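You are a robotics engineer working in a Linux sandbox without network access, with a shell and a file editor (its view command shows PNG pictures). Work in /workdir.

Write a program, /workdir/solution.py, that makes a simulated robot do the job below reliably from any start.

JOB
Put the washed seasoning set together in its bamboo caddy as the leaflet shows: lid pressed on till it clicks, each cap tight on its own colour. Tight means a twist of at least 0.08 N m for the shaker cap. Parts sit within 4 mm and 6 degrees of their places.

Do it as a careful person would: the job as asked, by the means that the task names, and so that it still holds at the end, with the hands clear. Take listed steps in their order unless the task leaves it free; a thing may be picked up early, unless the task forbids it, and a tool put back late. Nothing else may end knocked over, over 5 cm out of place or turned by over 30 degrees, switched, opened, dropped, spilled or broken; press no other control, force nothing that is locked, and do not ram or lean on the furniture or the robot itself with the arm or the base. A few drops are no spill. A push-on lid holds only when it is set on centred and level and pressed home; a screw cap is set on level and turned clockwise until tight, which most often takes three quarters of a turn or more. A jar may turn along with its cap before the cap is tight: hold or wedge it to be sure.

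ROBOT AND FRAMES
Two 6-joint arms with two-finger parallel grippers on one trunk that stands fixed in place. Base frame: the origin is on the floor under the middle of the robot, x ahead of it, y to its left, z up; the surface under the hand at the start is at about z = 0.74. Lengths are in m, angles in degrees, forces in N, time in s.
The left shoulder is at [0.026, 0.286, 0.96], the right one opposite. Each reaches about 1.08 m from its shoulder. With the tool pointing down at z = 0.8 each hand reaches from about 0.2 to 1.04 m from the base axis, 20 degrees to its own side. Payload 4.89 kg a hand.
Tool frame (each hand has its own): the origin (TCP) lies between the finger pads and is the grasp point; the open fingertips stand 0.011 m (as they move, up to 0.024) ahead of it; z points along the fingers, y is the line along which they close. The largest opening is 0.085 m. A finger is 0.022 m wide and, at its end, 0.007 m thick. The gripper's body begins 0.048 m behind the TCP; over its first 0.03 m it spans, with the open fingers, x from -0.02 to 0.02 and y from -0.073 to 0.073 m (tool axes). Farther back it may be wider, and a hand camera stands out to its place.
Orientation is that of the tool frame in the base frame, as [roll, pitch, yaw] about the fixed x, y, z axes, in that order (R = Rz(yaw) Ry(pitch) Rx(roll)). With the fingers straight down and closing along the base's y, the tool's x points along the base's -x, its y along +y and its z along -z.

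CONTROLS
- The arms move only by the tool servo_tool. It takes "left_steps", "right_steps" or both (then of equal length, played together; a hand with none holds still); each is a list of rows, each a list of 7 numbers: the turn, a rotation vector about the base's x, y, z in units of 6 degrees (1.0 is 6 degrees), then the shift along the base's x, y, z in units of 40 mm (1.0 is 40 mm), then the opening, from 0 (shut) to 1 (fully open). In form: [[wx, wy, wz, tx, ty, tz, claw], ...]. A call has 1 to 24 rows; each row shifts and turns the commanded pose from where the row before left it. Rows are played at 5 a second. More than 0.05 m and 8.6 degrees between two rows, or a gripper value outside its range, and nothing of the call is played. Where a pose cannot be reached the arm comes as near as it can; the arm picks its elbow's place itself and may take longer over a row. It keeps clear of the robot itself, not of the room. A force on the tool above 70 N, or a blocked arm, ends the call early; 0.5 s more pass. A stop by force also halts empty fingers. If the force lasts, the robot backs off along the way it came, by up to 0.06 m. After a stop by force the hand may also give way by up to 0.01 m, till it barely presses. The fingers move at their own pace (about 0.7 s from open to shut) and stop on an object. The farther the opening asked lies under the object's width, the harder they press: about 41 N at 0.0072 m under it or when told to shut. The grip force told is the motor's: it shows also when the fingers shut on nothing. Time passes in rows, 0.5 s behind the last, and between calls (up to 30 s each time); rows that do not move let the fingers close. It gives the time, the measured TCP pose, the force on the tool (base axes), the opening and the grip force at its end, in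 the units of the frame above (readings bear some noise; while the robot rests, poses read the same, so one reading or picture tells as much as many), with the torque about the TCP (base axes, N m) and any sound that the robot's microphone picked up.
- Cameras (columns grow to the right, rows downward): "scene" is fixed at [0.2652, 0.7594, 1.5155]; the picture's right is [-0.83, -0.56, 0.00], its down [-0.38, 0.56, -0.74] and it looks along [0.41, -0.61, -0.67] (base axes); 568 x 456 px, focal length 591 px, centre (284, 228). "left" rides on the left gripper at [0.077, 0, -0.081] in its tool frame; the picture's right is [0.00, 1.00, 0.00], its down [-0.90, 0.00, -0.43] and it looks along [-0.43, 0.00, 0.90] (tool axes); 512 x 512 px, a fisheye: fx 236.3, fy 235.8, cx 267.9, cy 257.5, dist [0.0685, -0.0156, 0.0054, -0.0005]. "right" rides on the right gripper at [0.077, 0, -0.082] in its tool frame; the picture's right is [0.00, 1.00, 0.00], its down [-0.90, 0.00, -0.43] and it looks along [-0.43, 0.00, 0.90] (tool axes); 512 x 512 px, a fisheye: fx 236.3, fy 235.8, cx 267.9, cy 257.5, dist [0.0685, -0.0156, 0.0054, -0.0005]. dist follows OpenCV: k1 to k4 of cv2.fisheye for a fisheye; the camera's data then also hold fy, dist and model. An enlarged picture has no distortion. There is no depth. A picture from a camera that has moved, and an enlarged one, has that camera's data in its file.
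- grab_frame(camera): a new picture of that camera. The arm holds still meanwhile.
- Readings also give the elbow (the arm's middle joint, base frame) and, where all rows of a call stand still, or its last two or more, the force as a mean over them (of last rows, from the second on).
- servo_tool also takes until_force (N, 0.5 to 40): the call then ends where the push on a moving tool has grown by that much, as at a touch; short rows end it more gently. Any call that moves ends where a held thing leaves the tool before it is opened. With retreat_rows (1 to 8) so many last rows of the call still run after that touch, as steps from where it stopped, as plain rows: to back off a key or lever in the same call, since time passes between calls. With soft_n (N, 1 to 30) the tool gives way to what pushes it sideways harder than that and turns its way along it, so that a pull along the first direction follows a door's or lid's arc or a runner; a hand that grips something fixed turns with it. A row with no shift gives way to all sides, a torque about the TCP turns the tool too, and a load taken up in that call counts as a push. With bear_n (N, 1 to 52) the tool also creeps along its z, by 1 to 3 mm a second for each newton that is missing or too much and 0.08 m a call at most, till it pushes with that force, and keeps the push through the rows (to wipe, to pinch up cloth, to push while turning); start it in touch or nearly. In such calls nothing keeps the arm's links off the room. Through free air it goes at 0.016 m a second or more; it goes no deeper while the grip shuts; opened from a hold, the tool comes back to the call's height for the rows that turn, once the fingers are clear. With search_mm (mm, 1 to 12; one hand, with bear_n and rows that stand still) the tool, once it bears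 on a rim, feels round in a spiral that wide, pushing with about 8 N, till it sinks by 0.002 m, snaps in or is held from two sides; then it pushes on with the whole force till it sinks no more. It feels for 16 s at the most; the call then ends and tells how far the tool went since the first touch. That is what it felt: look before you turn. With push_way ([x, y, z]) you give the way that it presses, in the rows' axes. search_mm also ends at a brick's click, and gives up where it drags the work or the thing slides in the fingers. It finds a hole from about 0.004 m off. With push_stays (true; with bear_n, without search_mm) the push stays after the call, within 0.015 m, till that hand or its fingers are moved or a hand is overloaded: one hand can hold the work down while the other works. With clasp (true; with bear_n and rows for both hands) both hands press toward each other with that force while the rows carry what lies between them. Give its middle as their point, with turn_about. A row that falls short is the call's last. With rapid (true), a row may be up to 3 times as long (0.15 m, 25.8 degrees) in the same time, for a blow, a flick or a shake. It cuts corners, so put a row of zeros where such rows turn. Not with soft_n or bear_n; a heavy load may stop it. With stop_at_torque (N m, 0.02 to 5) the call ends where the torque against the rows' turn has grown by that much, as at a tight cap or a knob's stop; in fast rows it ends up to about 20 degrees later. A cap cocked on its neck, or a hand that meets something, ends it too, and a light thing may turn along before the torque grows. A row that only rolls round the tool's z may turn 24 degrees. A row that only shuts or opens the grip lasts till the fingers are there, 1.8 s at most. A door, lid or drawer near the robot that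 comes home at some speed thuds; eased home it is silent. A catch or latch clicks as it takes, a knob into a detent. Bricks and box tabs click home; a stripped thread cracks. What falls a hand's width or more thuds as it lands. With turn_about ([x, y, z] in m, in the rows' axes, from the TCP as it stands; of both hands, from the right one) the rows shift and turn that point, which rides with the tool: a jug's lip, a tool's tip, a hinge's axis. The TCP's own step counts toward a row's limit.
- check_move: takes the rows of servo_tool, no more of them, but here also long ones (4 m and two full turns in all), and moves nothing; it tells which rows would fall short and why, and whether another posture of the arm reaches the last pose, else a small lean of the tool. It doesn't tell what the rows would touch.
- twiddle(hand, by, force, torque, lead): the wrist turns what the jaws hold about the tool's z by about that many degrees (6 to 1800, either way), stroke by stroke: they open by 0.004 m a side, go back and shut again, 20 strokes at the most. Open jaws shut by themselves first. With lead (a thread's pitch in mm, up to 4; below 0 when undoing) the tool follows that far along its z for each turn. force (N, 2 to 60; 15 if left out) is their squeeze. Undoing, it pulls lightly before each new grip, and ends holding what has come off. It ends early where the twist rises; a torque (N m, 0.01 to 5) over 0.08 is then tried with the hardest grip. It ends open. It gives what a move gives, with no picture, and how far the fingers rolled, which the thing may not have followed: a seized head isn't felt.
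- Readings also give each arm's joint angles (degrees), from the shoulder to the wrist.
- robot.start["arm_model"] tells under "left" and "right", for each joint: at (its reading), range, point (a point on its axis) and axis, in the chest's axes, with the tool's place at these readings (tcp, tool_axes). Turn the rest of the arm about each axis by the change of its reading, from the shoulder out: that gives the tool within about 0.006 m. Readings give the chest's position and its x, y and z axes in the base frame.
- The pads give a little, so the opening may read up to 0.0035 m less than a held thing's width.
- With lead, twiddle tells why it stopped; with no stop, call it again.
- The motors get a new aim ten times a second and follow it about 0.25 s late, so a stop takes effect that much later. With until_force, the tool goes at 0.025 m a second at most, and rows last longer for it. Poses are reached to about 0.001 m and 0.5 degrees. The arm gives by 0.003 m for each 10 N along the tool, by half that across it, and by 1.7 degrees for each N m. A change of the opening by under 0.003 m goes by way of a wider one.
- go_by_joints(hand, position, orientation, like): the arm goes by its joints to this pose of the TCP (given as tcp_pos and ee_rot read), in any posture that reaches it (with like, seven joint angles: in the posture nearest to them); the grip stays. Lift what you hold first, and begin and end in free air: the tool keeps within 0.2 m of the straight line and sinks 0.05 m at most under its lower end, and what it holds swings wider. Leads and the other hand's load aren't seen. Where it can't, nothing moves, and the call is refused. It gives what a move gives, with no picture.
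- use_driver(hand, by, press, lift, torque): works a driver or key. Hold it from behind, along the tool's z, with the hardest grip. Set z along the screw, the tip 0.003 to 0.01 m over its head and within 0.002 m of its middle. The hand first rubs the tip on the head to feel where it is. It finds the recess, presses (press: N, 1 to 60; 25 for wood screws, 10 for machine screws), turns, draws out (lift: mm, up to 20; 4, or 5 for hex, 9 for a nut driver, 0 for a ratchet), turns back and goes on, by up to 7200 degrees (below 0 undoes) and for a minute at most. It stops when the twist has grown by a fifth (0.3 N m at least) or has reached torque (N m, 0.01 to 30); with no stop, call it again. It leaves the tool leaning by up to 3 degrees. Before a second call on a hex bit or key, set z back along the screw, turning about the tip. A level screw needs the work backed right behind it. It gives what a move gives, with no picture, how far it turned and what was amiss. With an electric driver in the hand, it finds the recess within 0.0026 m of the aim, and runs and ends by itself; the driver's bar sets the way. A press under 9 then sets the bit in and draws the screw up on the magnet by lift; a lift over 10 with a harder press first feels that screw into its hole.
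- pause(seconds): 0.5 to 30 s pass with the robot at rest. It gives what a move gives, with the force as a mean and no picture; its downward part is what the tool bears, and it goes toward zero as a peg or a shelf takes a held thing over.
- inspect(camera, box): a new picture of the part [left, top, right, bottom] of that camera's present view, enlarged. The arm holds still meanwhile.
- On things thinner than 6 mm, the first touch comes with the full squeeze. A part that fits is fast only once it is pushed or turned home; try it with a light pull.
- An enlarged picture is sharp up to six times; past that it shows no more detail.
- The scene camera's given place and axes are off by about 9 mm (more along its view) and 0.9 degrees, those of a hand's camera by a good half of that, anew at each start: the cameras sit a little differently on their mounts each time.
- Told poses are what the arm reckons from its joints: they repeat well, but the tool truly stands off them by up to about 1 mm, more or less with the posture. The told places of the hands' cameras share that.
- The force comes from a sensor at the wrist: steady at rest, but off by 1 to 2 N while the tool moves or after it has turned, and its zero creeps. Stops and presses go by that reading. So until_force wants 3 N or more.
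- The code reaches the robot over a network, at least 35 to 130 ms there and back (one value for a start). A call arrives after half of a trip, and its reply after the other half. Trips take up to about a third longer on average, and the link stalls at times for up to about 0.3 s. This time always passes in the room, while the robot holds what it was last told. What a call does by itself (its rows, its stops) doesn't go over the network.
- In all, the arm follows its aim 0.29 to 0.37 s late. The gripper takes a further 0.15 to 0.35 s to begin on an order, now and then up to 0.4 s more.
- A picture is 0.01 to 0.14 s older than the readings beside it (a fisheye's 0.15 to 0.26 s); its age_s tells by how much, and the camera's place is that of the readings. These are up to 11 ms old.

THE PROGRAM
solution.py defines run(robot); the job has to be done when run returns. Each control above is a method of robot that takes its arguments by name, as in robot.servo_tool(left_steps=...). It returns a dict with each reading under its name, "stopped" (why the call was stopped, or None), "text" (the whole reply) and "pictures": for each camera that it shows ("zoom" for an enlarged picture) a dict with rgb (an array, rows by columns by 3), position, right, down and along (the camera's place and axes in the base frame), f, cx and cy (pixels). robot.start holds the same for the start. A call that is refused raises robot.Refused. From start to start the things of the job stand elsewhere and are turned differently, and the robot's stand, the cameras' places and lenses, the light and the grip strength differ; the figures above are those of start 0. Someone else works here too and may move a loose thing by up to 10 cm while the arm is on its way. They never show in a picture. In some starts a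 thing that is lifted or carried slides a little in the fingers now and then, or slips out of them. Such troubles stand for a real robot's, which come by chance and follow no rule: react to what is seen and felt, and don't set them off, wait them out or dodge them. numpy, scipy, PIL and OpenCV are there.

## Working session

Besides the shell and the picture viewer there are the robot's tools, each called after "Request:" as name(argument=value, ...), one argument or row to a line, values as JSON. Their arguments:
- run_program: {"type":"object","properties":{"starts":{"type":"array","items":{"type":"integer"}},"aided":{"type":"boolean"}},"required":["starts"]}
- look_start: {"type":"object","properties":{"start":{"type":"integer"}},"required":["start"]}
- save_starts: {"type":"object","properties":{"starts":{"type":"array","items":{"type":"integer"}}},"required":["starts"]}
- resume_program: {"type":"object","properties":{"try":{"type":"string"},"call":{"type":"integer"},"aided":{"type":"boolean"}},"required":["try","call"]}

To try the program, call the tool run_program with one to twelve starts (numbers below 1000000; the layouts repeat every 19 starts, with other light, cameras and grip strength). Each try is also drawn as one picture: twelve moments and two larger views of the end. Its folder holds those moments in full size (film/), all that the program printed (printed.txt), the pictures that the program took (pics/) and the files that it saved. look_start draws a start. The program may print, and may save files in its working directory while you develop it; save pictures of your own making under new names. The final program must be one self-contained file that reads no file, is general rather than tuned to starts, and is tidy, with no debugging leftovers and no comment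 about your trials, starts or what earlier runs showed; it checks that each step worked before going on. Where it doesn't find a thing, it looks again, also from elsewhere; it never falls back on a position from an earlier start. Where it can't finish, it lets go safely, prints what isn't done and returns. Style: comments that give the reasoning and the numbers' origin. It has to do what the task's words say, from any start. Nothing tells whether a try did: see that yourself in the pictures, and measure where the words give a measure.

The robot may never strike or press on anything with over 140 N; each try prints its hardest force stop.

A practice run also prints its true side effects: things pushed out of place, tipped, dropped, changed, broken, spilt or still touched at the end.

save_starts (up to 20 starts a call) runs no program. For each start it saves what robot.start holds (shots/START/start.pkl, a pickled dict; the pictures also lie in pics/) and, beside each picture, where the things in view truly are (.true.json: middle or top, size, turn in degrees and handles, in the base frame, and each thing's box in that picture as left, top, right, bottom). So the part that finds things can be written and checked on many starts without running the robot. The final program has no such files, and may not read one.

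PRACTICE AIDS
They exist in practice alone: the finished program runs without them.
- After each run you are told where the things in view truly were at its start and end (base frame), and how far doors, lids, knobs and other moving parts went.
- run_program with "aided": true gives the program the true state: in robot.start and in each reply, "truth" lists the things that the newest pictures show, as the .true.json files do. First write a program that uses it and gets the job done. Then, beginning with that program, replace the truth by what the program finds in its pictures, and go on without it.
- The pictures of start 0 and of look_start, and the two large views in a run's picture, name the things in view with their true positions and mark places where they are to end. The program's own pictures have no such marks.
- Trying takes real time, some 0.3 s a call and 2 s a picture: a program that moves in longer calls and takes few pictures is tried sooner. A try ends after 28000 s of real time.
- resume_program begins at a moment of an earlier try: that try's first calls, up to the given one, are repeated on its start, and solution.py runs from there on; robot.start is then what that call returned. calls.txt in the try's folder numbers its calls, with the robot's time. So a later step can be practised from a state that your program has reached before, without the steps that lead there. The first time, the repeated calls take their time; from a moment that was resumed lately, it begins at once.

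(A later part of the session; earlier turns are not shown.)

Request:
run_program(
  starts=[930,931,932,933,934,935,936,937],
)

```text
start 930: the program ran to its end; ended at 1326 s after 688 calls; force stops 0; side effects: sb peppercorn was dropped, not set down; sb chilli was dropped, not set down; sb lid was dropped, not set down; picture: runs/029_start930/film.png
truly, at the start (base frame, m): clear tub middle [0.921, 0.341, 0.776], turned 178.0 degrees; dipper well middle [0.655, 0.464, 0.763], turned -100.0 degrees; corner cup middle [0.922, -0.129, 0.765], turned 108.0 degrees; corner cup middle [0.762, -0.304, 0.765], turned 12.0 degrees; corner cup middle [1.034, -0.307, 0.765], turned -161.0 degrees; corner cup middle [0.875, -0.264, 0.765], turned -25.0 degrees; little dipper middle [0.594, 0.101, 0.77], turned 28.0 degrees; seal frame middle [0.717, 0.337, 0.745], turned -87.0 degrees; chilli shaker middle [0.714, -0.078, 0.78], turned 140.0 degrees; cumin shaker middle [0.729, -0.189, 0.78], turned -178.0 degrees; peppercorn shaker middle [0.627, -0.208, 0.78], turned -129.0 degrees; tub lid middle [0.787, 0.585, 0.756], turned -163.0 degrees; shaker cap middle [0.662, 0.017, 0.748], turned -24.0 degrees; shaker cap middle [0.795, -0.165, 0.748], turned 169.0 degrees; shaker cap middle [0.66, 0.117, 0.748], turned -94.0 degrees; bamboo caddy middle [0.84, 0.097, 0.752], turned -90.0 degrees
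truly, at the end (base frame, m): clear tub middle [0.84, 0.134, 0.784], turned 180.0 degrees; dipper well middle [0.84, 0.134, 0.775], turned -90.0 degrees; corner cup middle [0.806, 0.101, 0.777], turned 180.0 degrees; corner cup middle [0.873, 0.101, 0.777], turned -90.0 degrees; corner cup middle [0.874, 0.167, 0.777], turned -1.0 degrees; corner cup middle [0.807, 0.167, 0.777], turned 89.0 degrees; seal frame middle [0.84, 0.134, 0.819], turned -90.0 degrees; chilli shaker middle [0.904, 0.012, 0.788], turned 0.0 degrees; cumin shaker middle [0.84, 0.012, 0.788], turned 179.0 degrees; peppercorn shaker middle [0.776, 0.013, 0.788], turned -90.0 degrees; tub lid middle [0.84, 0.134, 0.834], turned 180.0 degrees; shaker cap middle [0.904, 0.012, 0.825], turned 157.0 degrees; shaker cap middle [0.84, 0.012, 0.825], turned 3.0 degrees; shaker cap middle [0.776, 0.013, 0.825], turned 72.0 degrees
Trouble: DROPPED.
Trouble: the lid is not where it was.
Trouble: DROPPED.
Trouble: DROPPED.
Trouble: DROPPED.

start 931: the program ran to its end; ended at 587 s after 257 calls; force stops 0; side effects: none; picture: runs/029_start931/film.png
truly, at the start (base frame, m): clear tub middle [0.802, 0.28, 0.776], turned 180.0 degrees; dipper well middle [0.622, -0.039, 0.763], turned 126.0 degrees; corner cup middle [0.564, -0.121, 0.765], turned 146.0 degrees; corner cup middle [0.642, -0.469, 0.765], turned -57.0 degrees; corner cup middle [0.73, -0.144, 0.765], turned 11.0 degrees; corner cup middle [0.951, -0.285, 0.765], turned -19.0 degrees; little dipper middle [0.611, 0.061, 0.77], turned 145.0 degrees; seal frame middle [0.627, 0.257, 0.745], turned -92.0 degrees; chilli shaker middle [0.632, -0.359, 0.78], turned 163.0 degrees; cumin shaker middle [0.761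, -0.319, 0.78], turned 66.0 degrees; peppercorn shaker middle [0.684, -0.23, 0.78], turned -66.0 degrees; tub lid middle [0.719, 0.482, 0.756], turned -5.0 degrees; shaker cap middle [0.586, -0.21, 0.748], turned 61.0 degrees; shaker cap middle [0.603, 0.119, 0.748], turned 46.0 degrees; shaker cap middle [0.825, -0.202, 0.748], turned 31.0 degrees; bamboo caddy middle [0.79, 0.047, 0.752], turned -90.0 degrees
truly, at the end (base frame, m): clear tub middle [0.79, 0.085, 0.784], turned 90.0 degrees; dipper well middle [0.774, 0.058, 0.767], turned 146.0 degrees; corner cup middle [0.564, -0.121, 0.765], turned 146.0 degrees; corner cup middle [0.642, -0.469, 0.765], turned -57.0 degrees; corner cup middle [0.73, -0.144, 0.765], turned 11.0 degrees; corner cup middle [0.951, -0.285, 0.765], turned -19.0 degrees; little dipper middle [0.611, 0.061, 0.77], turned 145.0 degrees; seal frame middle [0.627, 0.257, 0.745], turned -92.0 degrees; chilli shaker middle [0.632, -0.359, 0.78], turned 163.0 degrees; cumin shaker middle [0.761, -0.319, 0.78], turned 66.0 degrees; peppercorn shaker middle [0.684, -0.23, 0.78], turned -66.0 degrees; tub lid middle [0.719, 0.482, 0.756], turned -5.0 degrees; shaker cap middle [0.586, -0.21, 0.748], turned 61.0 degrees; shaker cap middle [0.603, 0.119, 0.748], turned 46.0 degrees; shaker cap middle [0.825, -0.202, 0.748], turned 31.0 degrees
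Trouble: DROPPED.
Trouble: DROPPED.
Stopped: no hand can bring the dipper well to its place. Not done: dipper well, corner cup, corner cup, corner cup, corner cup, dipper, seal frame, lid, green shaker, yellow shaker, red shaker, green cap, yellow cap, red cap.

start 932: the program ran to its end; ended at 1259 s after 683 calls; force stops 0; side effects: none; picture: runs/029_start932/film.png
truly, at the start (base frame, m): clear tub middle [0.921, 0.353, 0.776], turned -94.0 degrees; dipper well middle [0.584, 0.167, 0.763], turned -106.0 degrees; corner cup middle [0.925, -0.094, 0.765], turned -70.0 degrees; corner cup middle [1.048, -0.206, 0.765], turned 155.0 degrees; corner cup middle [0.659, -0.27, 0.765], turned 137.0 degrees; corner cup middle [0.801, -0.179, 0.765], turned -109.0 degrees; little dipper middle [0.731, -0.069, 0.77], turned -88.0 degrees; seal frame middle [0.723, 0.334, 0.745], turned 83.0 degrees; chilli shaker middle [0.719, -0.411, 0.78], turned -102.0 degrees; cumin shaker middle [0.866, -0.304, 0.78], turned 119.0 degrees; peppercorn shaker middle [0.871, -0.397, 0.78], turned 109.0 degrees; tub lid middle [0.721, 0.521, 0.756], turned -77.0 degrees; shaker cap middle [0.636, -0.064, 0.748], turned 18.0 degrees; shaker cap middle [0.881, -0.221, 0.748], turned 5.0 degrees; shaker cap middle [0.67, 0.134, 0.748], turned -172.0 degrees
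truly, at the end (base frame, m): clear tub middle [0.838, 0.135, 0.784], turned -90.0 degrees; dipper well middle [0.838, 0.135, 0.775], turned -90.0 degrees; corner cup middle [0.805, 0.102, 0.777], turned -180.0 degrees; corner cup middle [0.805, 0.168, 0.777], turned 90.0 degrees; corner cup middle [0.871, 0.101, 0.777], turned -90.0 degrees; corner cup middle [0.872, 0.168, 0.777], turned 0.0 degrees; seal frame middle [0.838, 0.135, 0.819], turned 90.0 degrees; chilli shaker middle [0.903, 0.012, 0.788], turned -90.0 degrees; cumin shaker middle [0.839, 0.012, 0.788], turned 180.0 degrees; peppercorn shaker middle [0.776, 0.013, 0.788], turned -180.0 degrees; tub lid middle [0.838, 0.135, 0.834], turned -90.0 degrees; shaker cap middle [0.903, 0.012, 0.825], turned -151.0 degrees; shaker cap middle [0.839, 0.012, 0.825], turned -161.0 degrees; shaker cap middle [0.776, 0.013, 0.825], turned -124.0 degrees
Trouble: the tub is not where it was.
Trouble: DROPPED.
Trouble: DROPPED.
Trouble: DROPPED.
Trouble: DROPPED.

start 933: the program ran to its end; ended at 1096 s after 432 calls; force stops 0; side effects: none; picture: runs/029_start933/film.png
truly, at the start (base frame, m): clear tub middle [0.875, 0.246, 0.776], turned -95.0 degrees; dipper well middle [0.791, -0.168, 0.763], turned -68.0 degrees; corner cup middle [0.872, -0.187, 0.765], turned -108.0 degrees; corner cup middle [0.834, -0.296, 0.765], turned 114.0 degrees; corner cup middle [0.674, -0.356, 0.765], turned 12.0 degrees; corner cup middle [0.607, -0.103, 0.765], turned -40.0 degrees; little dipper middle [0.584, -0.271, 0.77], turned 178.0 degrees; seal frame middle [0.653, 0.109, 0.745], turned 91.0 degrees; chilli shaker middle [0.677, -0.486, 0.78], turned -5.0 degrees; cumin shaker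 middle [0.954, -0.428, 0.78], turned 86.0 degrees; peppercorn shaker middle [0.783, -0.377, 0.78], turned -177.0 degrees; tub lid middle [0.859, 0.448, 0.756], turned 35.0 degrees; shaker cap middle [0.689, -0.207, 0.748], turned 4.0 degrees; shaker cap middle [0.612, -0.012, 0.748], turned -124.0 degrees; shaker cap middle [0.958, -0.258, 0.748], turned -111.0 degrees; bamboo caddy middle [0.84, -0.003, 0.752], turned -90.0 degrees
truly, at the end (base frame, m): clear tub middle [0.84, 0.032, 0.784], turned -90.0 degrees; dipper well middle [0.819, 0.064, 0.767], turned 139.0 degrees; corner cup middle [0.872, -0.187, 0.765], turned -108.0 degrees; corner cup middle [0.834, -0.296, 0.765], turned 114.0 degrees; corner cup middle [0.674, -0.356, 0.765], turned 12.0 degrees; corner cup middle [0.607, -0.103, 0.765], turned -40.0 degrees; little dipper middle [0.584, -0.271, 0.77], turned 178.0 degrees; seal frame middle [0.653, 0.109, 0.745], turned 91.0 degrees; chilli shaker middle [0.677, -0.486, 0.78], turned -5.0 degrees; cumin shaker middle [0.954, -0.428, 0.78], turned 86.0 degrees; peppercorn shaker middle [0.783, -0.377, 0.78], turned -177.0 degrees; tub lid middle [0.859, 0.448, 0.756], turned 35.0 degrees; shaker cap middle [0.689, -0.207, 0.748], turned 4.0 degrees; shaker cap middle [0.612, -0.012, 0.748], turned -124.0 degrees; shaker cap middle [0.958, -0.258, 0.748], turned -111.0 degrees
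Trouble: DROPPED.
Stopped: 15 tries have not finished one step. Not done: dipper well, corner cup, corner cup, corner cup, corner cup, dipper, seal frame, lid, green shaker, yellow shaker, red shaker, green cap, yellow cap, red cap.

start 934: the program ran to its end; ended at 1272 s after 923 calls; force stops 0; side effects: none; picture: runs/029_start934/film.png
truly, at the start (base frame, m): clear tub middle [0.952, 0.296, 0.776], turned 86.0 degrees; dipper well middle [0.826, 0.238, 0.763], turned 103.0 degrees; corner cup middle [0.983, -0.22, 0.765], turned 99.0 degrees; corner cup middle [0.849, -0.237, 0.765], turned -110.0 degrees; corner cup middle [0.887, -0.474, 0.765], turned -62.0 degrees; corner cup middle [0.735, -0.176, 0.765], turned 106.0 degrees; little dipper middle [0.834, -0.127, 0.77], turned 174.0 degrees; seal frame middle [0.704, 0.268, 0.745], turned 99.0 degrees; chilli shaker middle [0.688, -0.052, 0.78], turned 24.0 degrees; cumin shaker middle [0.724, -0.345, 0.78], turned -163.0 degrees; peppercorn shaker middle [0.805, -0.364, 0.78], turned -31.0 degrees; tub lid middle [0.798, 0.477, 0.756], turned -97.0 degrees; shaker cap middle [0.881, -0.133, 0.748], turned -7.0 degrees; shaker cap middle [0.63, -0.146, 0.748], turned 166.0 degrees; shaker cap middle [0.602, -0.031, 0.748], turned 103.0 degrees; bamboo caddy middle [0.84, 0.047, 0.752], turned -90.0 degrees
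truly, at the end (base frame, m): clear tub middle [0.848, 0.093, 0.784], turned 89.0 degrees; dipper well middle [0.882, 0.134, 0.767], turned -46.0 degrees; corner cup middle [0.814, 0.125, 0.777], turned 89.0 degrees; corner cup middle [0.662, 0.097, 0.765], turned -30.0 degrees; corner cup middle [0.887, -0.474, 0.765], turned -62.0 degrees; corner cup middle [0.818, 0.059, 0.777], turned 179.0 degrees; little dipper middle [0.834, -0.127, 0.77], turned 174.0 degrees; seal frame middle [0.704, 0.268, 0.745], turned 99.0 degrees; chilli shaker middle [0.705, -0.119, 0.78], turned 26.0 degrees; cumin shaker middle [0.724, -0.345, 0.78], turned -163.0 degrees; peppercorn shaker middle [0.805, -0.364, 0.78], turned -31.0 degrees; tub lid middle [0.798, 0.477, 0.756], turned -97.0 degrees; shaker cap middle [0.881, -0.133, 0.748], turned -7.0 degrees; shaker cap middle [0.63, -0.146, 0.748], turned 166.0 degrees; shaker cap middle [0.602, -0.031, 0.748], turned 103.0 degrees
Trouble: DROPPED.
Trouble: stopped in row 14 (left hand): the held thing left the tool; the commanded pose is now the measured one.
Trouble: DROPPED.
Trouble: the corner cup can't be made out in the hand.
Trouble: the corner cup has to be lined up anew.
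Trouble: the corner cup has slipped out.
Trouble: the corner cup does not go down to its place.
Trouble: the corner cup does not go down to its place.
Trouble: the red shaker is not where it was.
Trouble: the corner cup does not go down to its place.
Trouble: the corner cup does not go down to its place.
Trouble: the corner cup does not go down to its place.
Trouble: the corner cup does not go down to its place.
Trouble: the corner cup does not go down to its place.
Trouble: the corner cup does not go down to its place.
Trouble: the corner cup does not go down to its place.
Trouble: the corner cup does not go down to its place.
Stopped: 15 tries have not finished one step. Not done: corner cup, corner cup, dipper, seal frame, lid, green shaker, yellow shaker, red shaker, green cap, yellow cap, red cap.

start 935: the program ran to its end; ended at 1187 s after 648 calls; force stops 0; side effects: none; picture: runs/029_start935/film.png
truly, at the start (base frame, m): clear tub middle [0.863, 0.169, 0.776], turned -101.0 degrees; dipper well middle [0.859, -0.208, 0.763], turned 91.0 degrees; corner cup middle [0.856, -0.538, 0.765], turned 156.0 degrees; corner cup middle [0.652, -0.356, 0.765], turned 87.0 degrees; corner cup middle [0.778, -0.407, 0.765], turned 6.0 degrees; corner cup middle [0.948, -0.355, 0.765], turned 115.0 degrees; little dipper middle [0.86, -0.278, 0.77], turned 10.0 degrees; seal frame middle [0.648, 0.229, 0.745], turned -135.0 degrees; chilli shaker middle [0.637, -0.566, 0.78], turned -98.0 degrees; cumin shaker middle [0.651, -0.44, 0.78], turned 157.0 degrees; peppercorn shaker middle [0.725, -0.255, 0.78], turned -135.0 degrees; tub lid middle [0.738, 0.432, 0.756], turned 77.0 degrees; shaker cap middle [0.647, -0.264, 0.748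], turned -8.0 degrees; shaker cap middle [0.58, -0.459, 0.748], turned -136.0 degrees; shaker cap middle [0.93, -0.261, 0.748], turned -21.0 degrees; bamboo caddy middle [0.79, -0.053, 0.752], turned -90.0 degrees
truly, at the end (base frame, m): clear tub middle [0.792, -0.014, 0.784], turned -91.0 degrees; dipper well middle [0.792, -0.015, 0.775], turned -1.0 degrees; corner cup middle [0.826, -0.048, 0.777], turned -91.0 degrees; corner cup middle [0.76, 0.02, 0.777], turned 89.0 degrees; corner cup middle [0.826, 0.018, 0.777], turned 0.0 degrees; corner cup middle [0.759, -0.047, 0.777], turned 179.0 degrees; little dipper middle [0.793, -0.015, 0.788], turned -91.0 degrees; seal frame middle [0.792, -0.014, 0.819], turned 179.0 degrees; chilli shaker middle [0.854, -0.138, 0.788], turned -91.0 degrees; cumin shaker middle [0.79, -0.137, 0.788], turned -91.0 degrees; peppercorn shaker middle [0.727, -0.137, 0.788], turned -91.0 degrees; tub lid middle [0.792, -0.014, 0.834], turned -1.0 degrees; shaker cap middle [0.854, -0.138, 0.825], turned -175.0 degrees; shaker cap middle [0.79, -0.137, 0.825], turned 73.0 degrees; shaker cap middle [0.727, -0.137, 0.825], turned 173.0 degrees
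Trouble: DROPPED.
Trouble: the dipper well needs another grasp.
Trouble: DROPPED.
Trouble: DROPPED.
Trouble: DROPPED.

start 936: the program ran to its end; ended at 1399 s after 683 calls; force stops 0; side effects: none; picture: runs/029_start936/film.png
truly, at the start (base frame, m): clear tub middle [0.845, 0.407, 0.776], turned -177.0 degrees; dipper well middle [0.638, 0.142, 0.763], turned -79.0 degrees; corner cup middle [0.724, -0.144, 0.765], turned -83.0 degrees; corner cup middle [0.918, -0.184, 0.765], turned 37.0 degrees; corner cup middle [0.785, -0.041, 0.765], turned -16.0 degrees; corner cup middle [0.814, -0.179, 0.765], turned 171.0 degrees; little dipper middle [0.669, -0.013, 0.77], turned -126.0 degrees; seal frame middle [0.638, 0.384, 0.745], turned -15.0 degrees; chilli shaker middle [0.614, -0.311, 0.78], turned -159.0 degrees; cumin shaker middle [0.909, -0.317, 0.78], turned -170.0 degrees; peppercorn shaker middle [0.923, -0.066, 0.78], turned 149.0 degrees; tub lid middle [0.746, 0.632, 0.756], turned 102.0 degrees; shaker cap middle [0.726, -0.232, 0.748], turned 68.0 degrees; shaker cap middle [0.806, -0.393, 0.748], turned 17.0 degrees; shaker cap middle [0.578, -0.103, 0.748], turned -84.0 degrees; bamboo caddy middle [0.79, 0.147, 0.752], turned -90.0 degrees
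truly, at the end (base frame, m): clear tub middle [0.792, 0.184, 0.784], turned 179.0 degrees; corner cup middle [0.76, 0.218, 0.777], turned 89.0 degrees; corner cup middle [0.758, 0.151, 0.777], turned 179.0 degrees; corner cup middle [0.827, 0.217, 0.777], turned -1.0 degrees; corner cup middle [0.825, 0.15, 0.777], turned -91.0 degrees; seal frame middle [0.792, 0.184, 0.819], turned -1.0 degrees; chilli shaker middle [0.854, 0.062, 0.788], turned -92.0 degrees; cumin shaker middle [0.79, 0.062, 0.788], turned 179.0 degrees; peppercorn shaker middle [0.726, 0.063, 0.788], turned 89.0 degrees; tub lid middle [0.792, 0.184, 0.834], turned 89.0 degrees; shaker cap middle [0.854, 0.062, 0.825], turned -99.0 degrees; shaker cap middle [0.79, 0.062, 0.825], turned -135.0 degrees; shaker cap middle [0.726, 0.063, 0.825], turned -4.0 degrees; bamboo caddy middle [0.791, 0.148, 0.752], turned -91.0 degrees
Trouble: the tub is not where it was.
Trouble: DROPPED.
Trouble: stopped in row 8 (right hand): the held thing left the tool; the commanded pose is now the measured one.
Trouble: DROPPED.
Trouble: the dipper is not where it was.
Trouble: stopped in row 5 (left hand): the held thing left the tool; the commanded pose is now the measured one.
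Trouble: DROPPED.
Trouble: DROPPED.

start 937: the program ran to its end; ended at 1145 s after 620 calls; force stops 0; side effects: none; picture: runs/029_start937/film.png
truly, at the start (base frame, m): clear tub middle [0.872, 0.402, 0.776], turned -86.0 degrees; dipper well middle [0.66, 0.546, 0.763], turned -168.0 degrees; corner cup middle [0.815, -0.039, 0.765], turned -119.0 degrees; corner cup middle [0.92, -0.053, 0.765], turned -101.0 degrees; corner cup middle [0.693, -0.141, 0.765], turned -41.0 degrees; corner cup middle [0.963, -0.192, 0.765], turned 40.0 degrees; little dipper middle [0.613, 0.264, 0.77], turned 177.0 degrees; seal frame middle [0.654, 0.38, 0.745], turned -101.0 degrees; chilli shaker middle [0.799, -0.203, 0.78], turned -100.0 degrees; cumin shaker middle [0.754, -0.299, 0.78], turned -22.0 degrees; peppercorn shaker middle [0.685, -0.253, 0.78], turned -106.0 degrees; tub lid middle [0.823, 0.614, 0.756], turned -31.0 degrees; shaker cap middle [0.641, -0.038, 0.748], turned -153.0 degrees; shaker cap middle [0.574, -0.041, 0.748], turned -125.0 degrees; shaker cap middle [0.579, 0.158, 0.748], turned -157.0 degrees; bamboo caddy middle [0.79, 0.147, 0.752], turned -90.0 degrees
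truly, at the end (base frame, m): clear tub middle [0.792, 0.185, 0.784], turned -90.0 degrees; corner cup middle [0.826, 0.151, 0.777], turned -90.0 degrees; corner cup middle [0.759, 0.152, 0.777], turned -180.0 degrees; corner cup middle [0.759, 0.218, 0.777], turned 90.0 degrees; seal frame middle [0.793, 0.185, 0.819], turned -90.0 degrees; chilli shaker middle [0.855, 0.062, 0.788], turned -90.0 degrees; cumin shaker middle [0.791, 0.062, 0.788], turned 0.0 degrees; peppercorn shaker middle [0.727, 0.063, 0.788], turned -90.0 degrees; tub lid middle [0.792, 0.185, 0.834], turned -90.0 degrees; shaker cap middle [0.855, 0.062, 0.825], turned 42.0 degrees; shaker cap middle [0.791, 0.062, 0.825], turned 70.0 degrees; shaker cap middle [0.727, 0.063, 0.825], turned 8.0 degrees; bamboo caddy middle [0.791, 0.148, 0.752], turned -90.0 degrees
Trouble: DROPPED.
Trouble: DROPPED.
Trouble: DROPPED.
Trouble: DROPPED.
```

```bash
cd /workdir; for s in 931 933 935; do echo == $s; awk '/PLAN dipper well/{f=1} /PLAN corner/{f=0} f' runs/029_start$s/log.txt | grep -E "PLAN|RECOV|TROUB|!" | cut -c1-110 | head -12; done; echo == 934; awk '/PLAN dipper well/{f=1} f' runs/029_start934/log.txt | grep -vE "byway|wide|seek" | sed -n 12,52p | cut -c1-120
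```

```text
== 931
[131 238s] PLAN dipper well left 0 29.5 True 1
[140 254s] TROUBLE DROPPED
[154 266s] RECOVERED dipper well [0.757 0.04  0.771] 88.9
[154 266s] PLAN dipper well right 0 0 False 1
[175 321s] RECOVERED dipper well [0.764 0.056 0.767] 90.0
[175 321s] PLAN dipper well right 0 0 False 0
[196 381s] RECOVERED dipper well [0.768 0.061 0.767] 89.1
[196 381s] PLAN dipper well right 0 0 False 0
[217 442s] RECOVERED dipper well [0.77  0.058 0.766] 89.6
[217 442s] PLAN dipper well right 0 0 False 0
[236 498s] RECOVERED dipper well [0.771 0.058 0.767] 90.0
[236 498s] PLAN dipper well right 0 0 False 0
== 933
[109 193s] PLAN dipper well right 5 29.5 True 7
[120 216s] TROUBLE DROPPED
[135 233s] RECOVERED dipper well [0.836 0.075 0.767] 89.8
[135 233s] PLAN dipper well left 0 0 False 1
[154 283s] RECOVERED dipper well [0.832 0.067 0.767] 88.7
[154 283s] PLAN dipper well left 0 0 False 0
[171 332s] RECOVERED dipper well [0.828 0.067 0.767] 89.7
[171 332s] PLAN dipper well left 0 0 False 0
[188 377s] RECOVERED dipper well [0.823 0.066 0.767] 90.0
[188 377s] PLAN dipper well right 0 0 False 0
[209 439s] RECOVERED dipper well [0.825 0.067 0.767] 89.6
[209 439s] PLAN dipper well left 0 0 False 0
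== 935
[113 200s] PLAN dipper well right 0 29.5 True 1
[124 222s] TROUBLE DROPPED
[138 235s] RECOVERED dipper well [ 0.793 -0.135  0.773] 60.7
[138 235s] PLAN dipper well left 55 29.5 False 76
[144 265s] TROUBLE the dipper well needs another grasp
[146 268s] PLAN dipper well right 120 29.5 False 57
[167 308s] PLAN dipper well right 50 29.5 False 53
[186 338s] PLAN dipper well right 0 29.5 True 1
== 934
[174 325s]   v55 meas dipper well 1.00  [-0.1 -0.6  0.9  0.1  0.  -0.1]
[174 325s] PLAN dipper well left -40 29.5 False 53
[179 335s]   v56 meas dipper well 1.00  [-0.4  1.3 -0.4 -0.1 -0.1 -0. ]
[182 341s] grip 29.7 20.2 [ 0.3 -0.6  0. ]
[187 352s]   v57 held dipper well 0.98  [ 0.4  0.   0.4  0.2  0.  -0.1]
[190 355s] down 0 True [-1.1 -0.7  0.6 -0.3  0.3  0.2] [ 0.8 -0.1  1.2]
[194 360s]   v58 meas dipper well 0.99  [-1.4 -0.4  0.6  0.  -0.   0.2]
[194 360s] PLAN dipper well left 0 29.5 True 0
[198 364s]   v59 meas dipper well 1.00  [ 1.5 -0.2  0.4 -0.   0.   0.1]
[201 370s] grip 29.7 20.9 [ 0.  -0.4 -0.2]
[205 376s]   v60 held dipper well 0.72  [-0.1  0.1  0.3  0.2  0.1 -0. ]
[206 376s]   v61 held dipper well 0.97  [-1.8  0.3 -0.2 -0.1 -4.1 -0.3]
[207 376s]   v62 meas tub 0.84  [ 0.1  0.  -0.1 -0.  -0.  -0.1]
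[209 383s] down 0 True [ 0.2 -0.1  0.8  0.1 -0.  -0.1] [-0.2  0.3  0.6]
[213 388s]   v63 meas dipper well 0.98  [ 0.5 -0.1  0.5 -0.  -0.1 -0.5]
[213 388s] PLAN corner cup left 0 3 True 1
[217 393s]   v64 meas corner cup 0.94  [ 0.5 -1.1  0.2 -0.  -0.  -0.1]
[220 399s] grip 2.7 16.2 [0.2 0.5 0.8]
[222 406s] TROUBLE DROPPED
[238 425s] RECOVERED corner cup [0.807 0.053 0.777] 0.0
[238 425s] PLAN corner cup right -10 65 False 17
[242 461s]   v68 meas corner cup 0.79  [ 0.6  0.3  0.1  0.  -0.1  0.1]
[243 461s]   v69 meas corner cup 0.79  [ 0.6  0.3  0.1  0.  -0.1  0.1]
[246 468s] grip 65.1 20.3 [ 0.   0.1 -0.1]
[250 476s]   v70 held corner cup 0.80  [-0.1  0.5  0.  -0.  -0.1 -0.1]
[253 479s] down 0 True [ 0.6  0.5  0.5 -0.1  0.1 -0.1] [0.2 0.8 0.5]
[257 484s]   v71 meas corner cup 0.79  [ 0.5  0.5 -0.   0.1 -0.2 -0.2]
[257 484s] PLAN corner cup left 0 3 True 2
[263 496s]   v72 meas corner cup 0.95  [ 0.6 -2.1  0.2 -0.  -0.  -0.1]
[266 501s] grip 2.7 15.9 [0.  0.6 0.2]
[270 509s]   v73 held corner cup 0.49  [ 0.1  0.1  6.3  0.1 -0.5  0. ]
[271 509s]   v74 held corner cup 0.92  [ 0.1  0.1 12.9  0.1 -0.2  0.1]
[272 509s]   v75 meas tub 0.88  [-0.2 -1.1  0.   0.1  0.   0. ]
[274 514s] down 0 True [-0.  -0.2 26.8 -0.2  0.2 -0.4] [ 0.2  0.1 -0.4]
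[275 514s]   v76 held corner cup 0.35  [-0.1  0.1  1.2 -0.1 -0.1 -0.2]
[276 514s]   v77 held corner cup 0.44  [ 1.1  0.8 -4.1 -0.7  0.2 -0.2]
[277 514s]   v78 held corner cup 0.41  [ 1.1  1.5 -4.1 -1.6 -0.5  0. ]
[277 514s] TROUBLE the corner cup can't be made out in the hand
[279 519s] PLAN corner cup left 0 3 True 22
[283 523s]   v79 held corner cup 0.30  [-0.1 -0.2  0.7  0.1 -0.1 -0.2]
[284 523s]   v80 held corner cup 0.37  [-0.2  0.7 -2.9 -0.2 -0.   0.5]
```

```bash
cd /workdir && ls && wc -l src/*.py && cat build.sh && ls runs 2>/dev/null | tail -5
```

```text
build.sh
exp
pics
runs
shots
solution.py
src
start0
tools
v
   117 src/a_head.py
    92 src/b_shape.py
   333 src/c_parts.py
   117 src/d_view.py
   332 src/e_find.py
   181 src/f_arm.py
   249 src/g_plan.py
   318 src/h_scene.py
   387 src/i_job.py
    61 src/z_dev.py
  2187 total
#!/bin/bash
# ./build.sh dev|final [extra.py] -> solution.py ; lines ending in #dev are dropped from the final build
cd /workdir
if [ "$1" = dev ]; then cat src/[a-z]_*.py > solution.py; else cat src/[a-y]_*.py | grep -v '#dev$' > solution.py; fi
[ -n "$2" ] && cat $2 >> solution.py; python3 -c "import ast;ast.parse(open('solution.py').read())"
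029_start933
029_start934
029_start935
029_start936
029_start937
```

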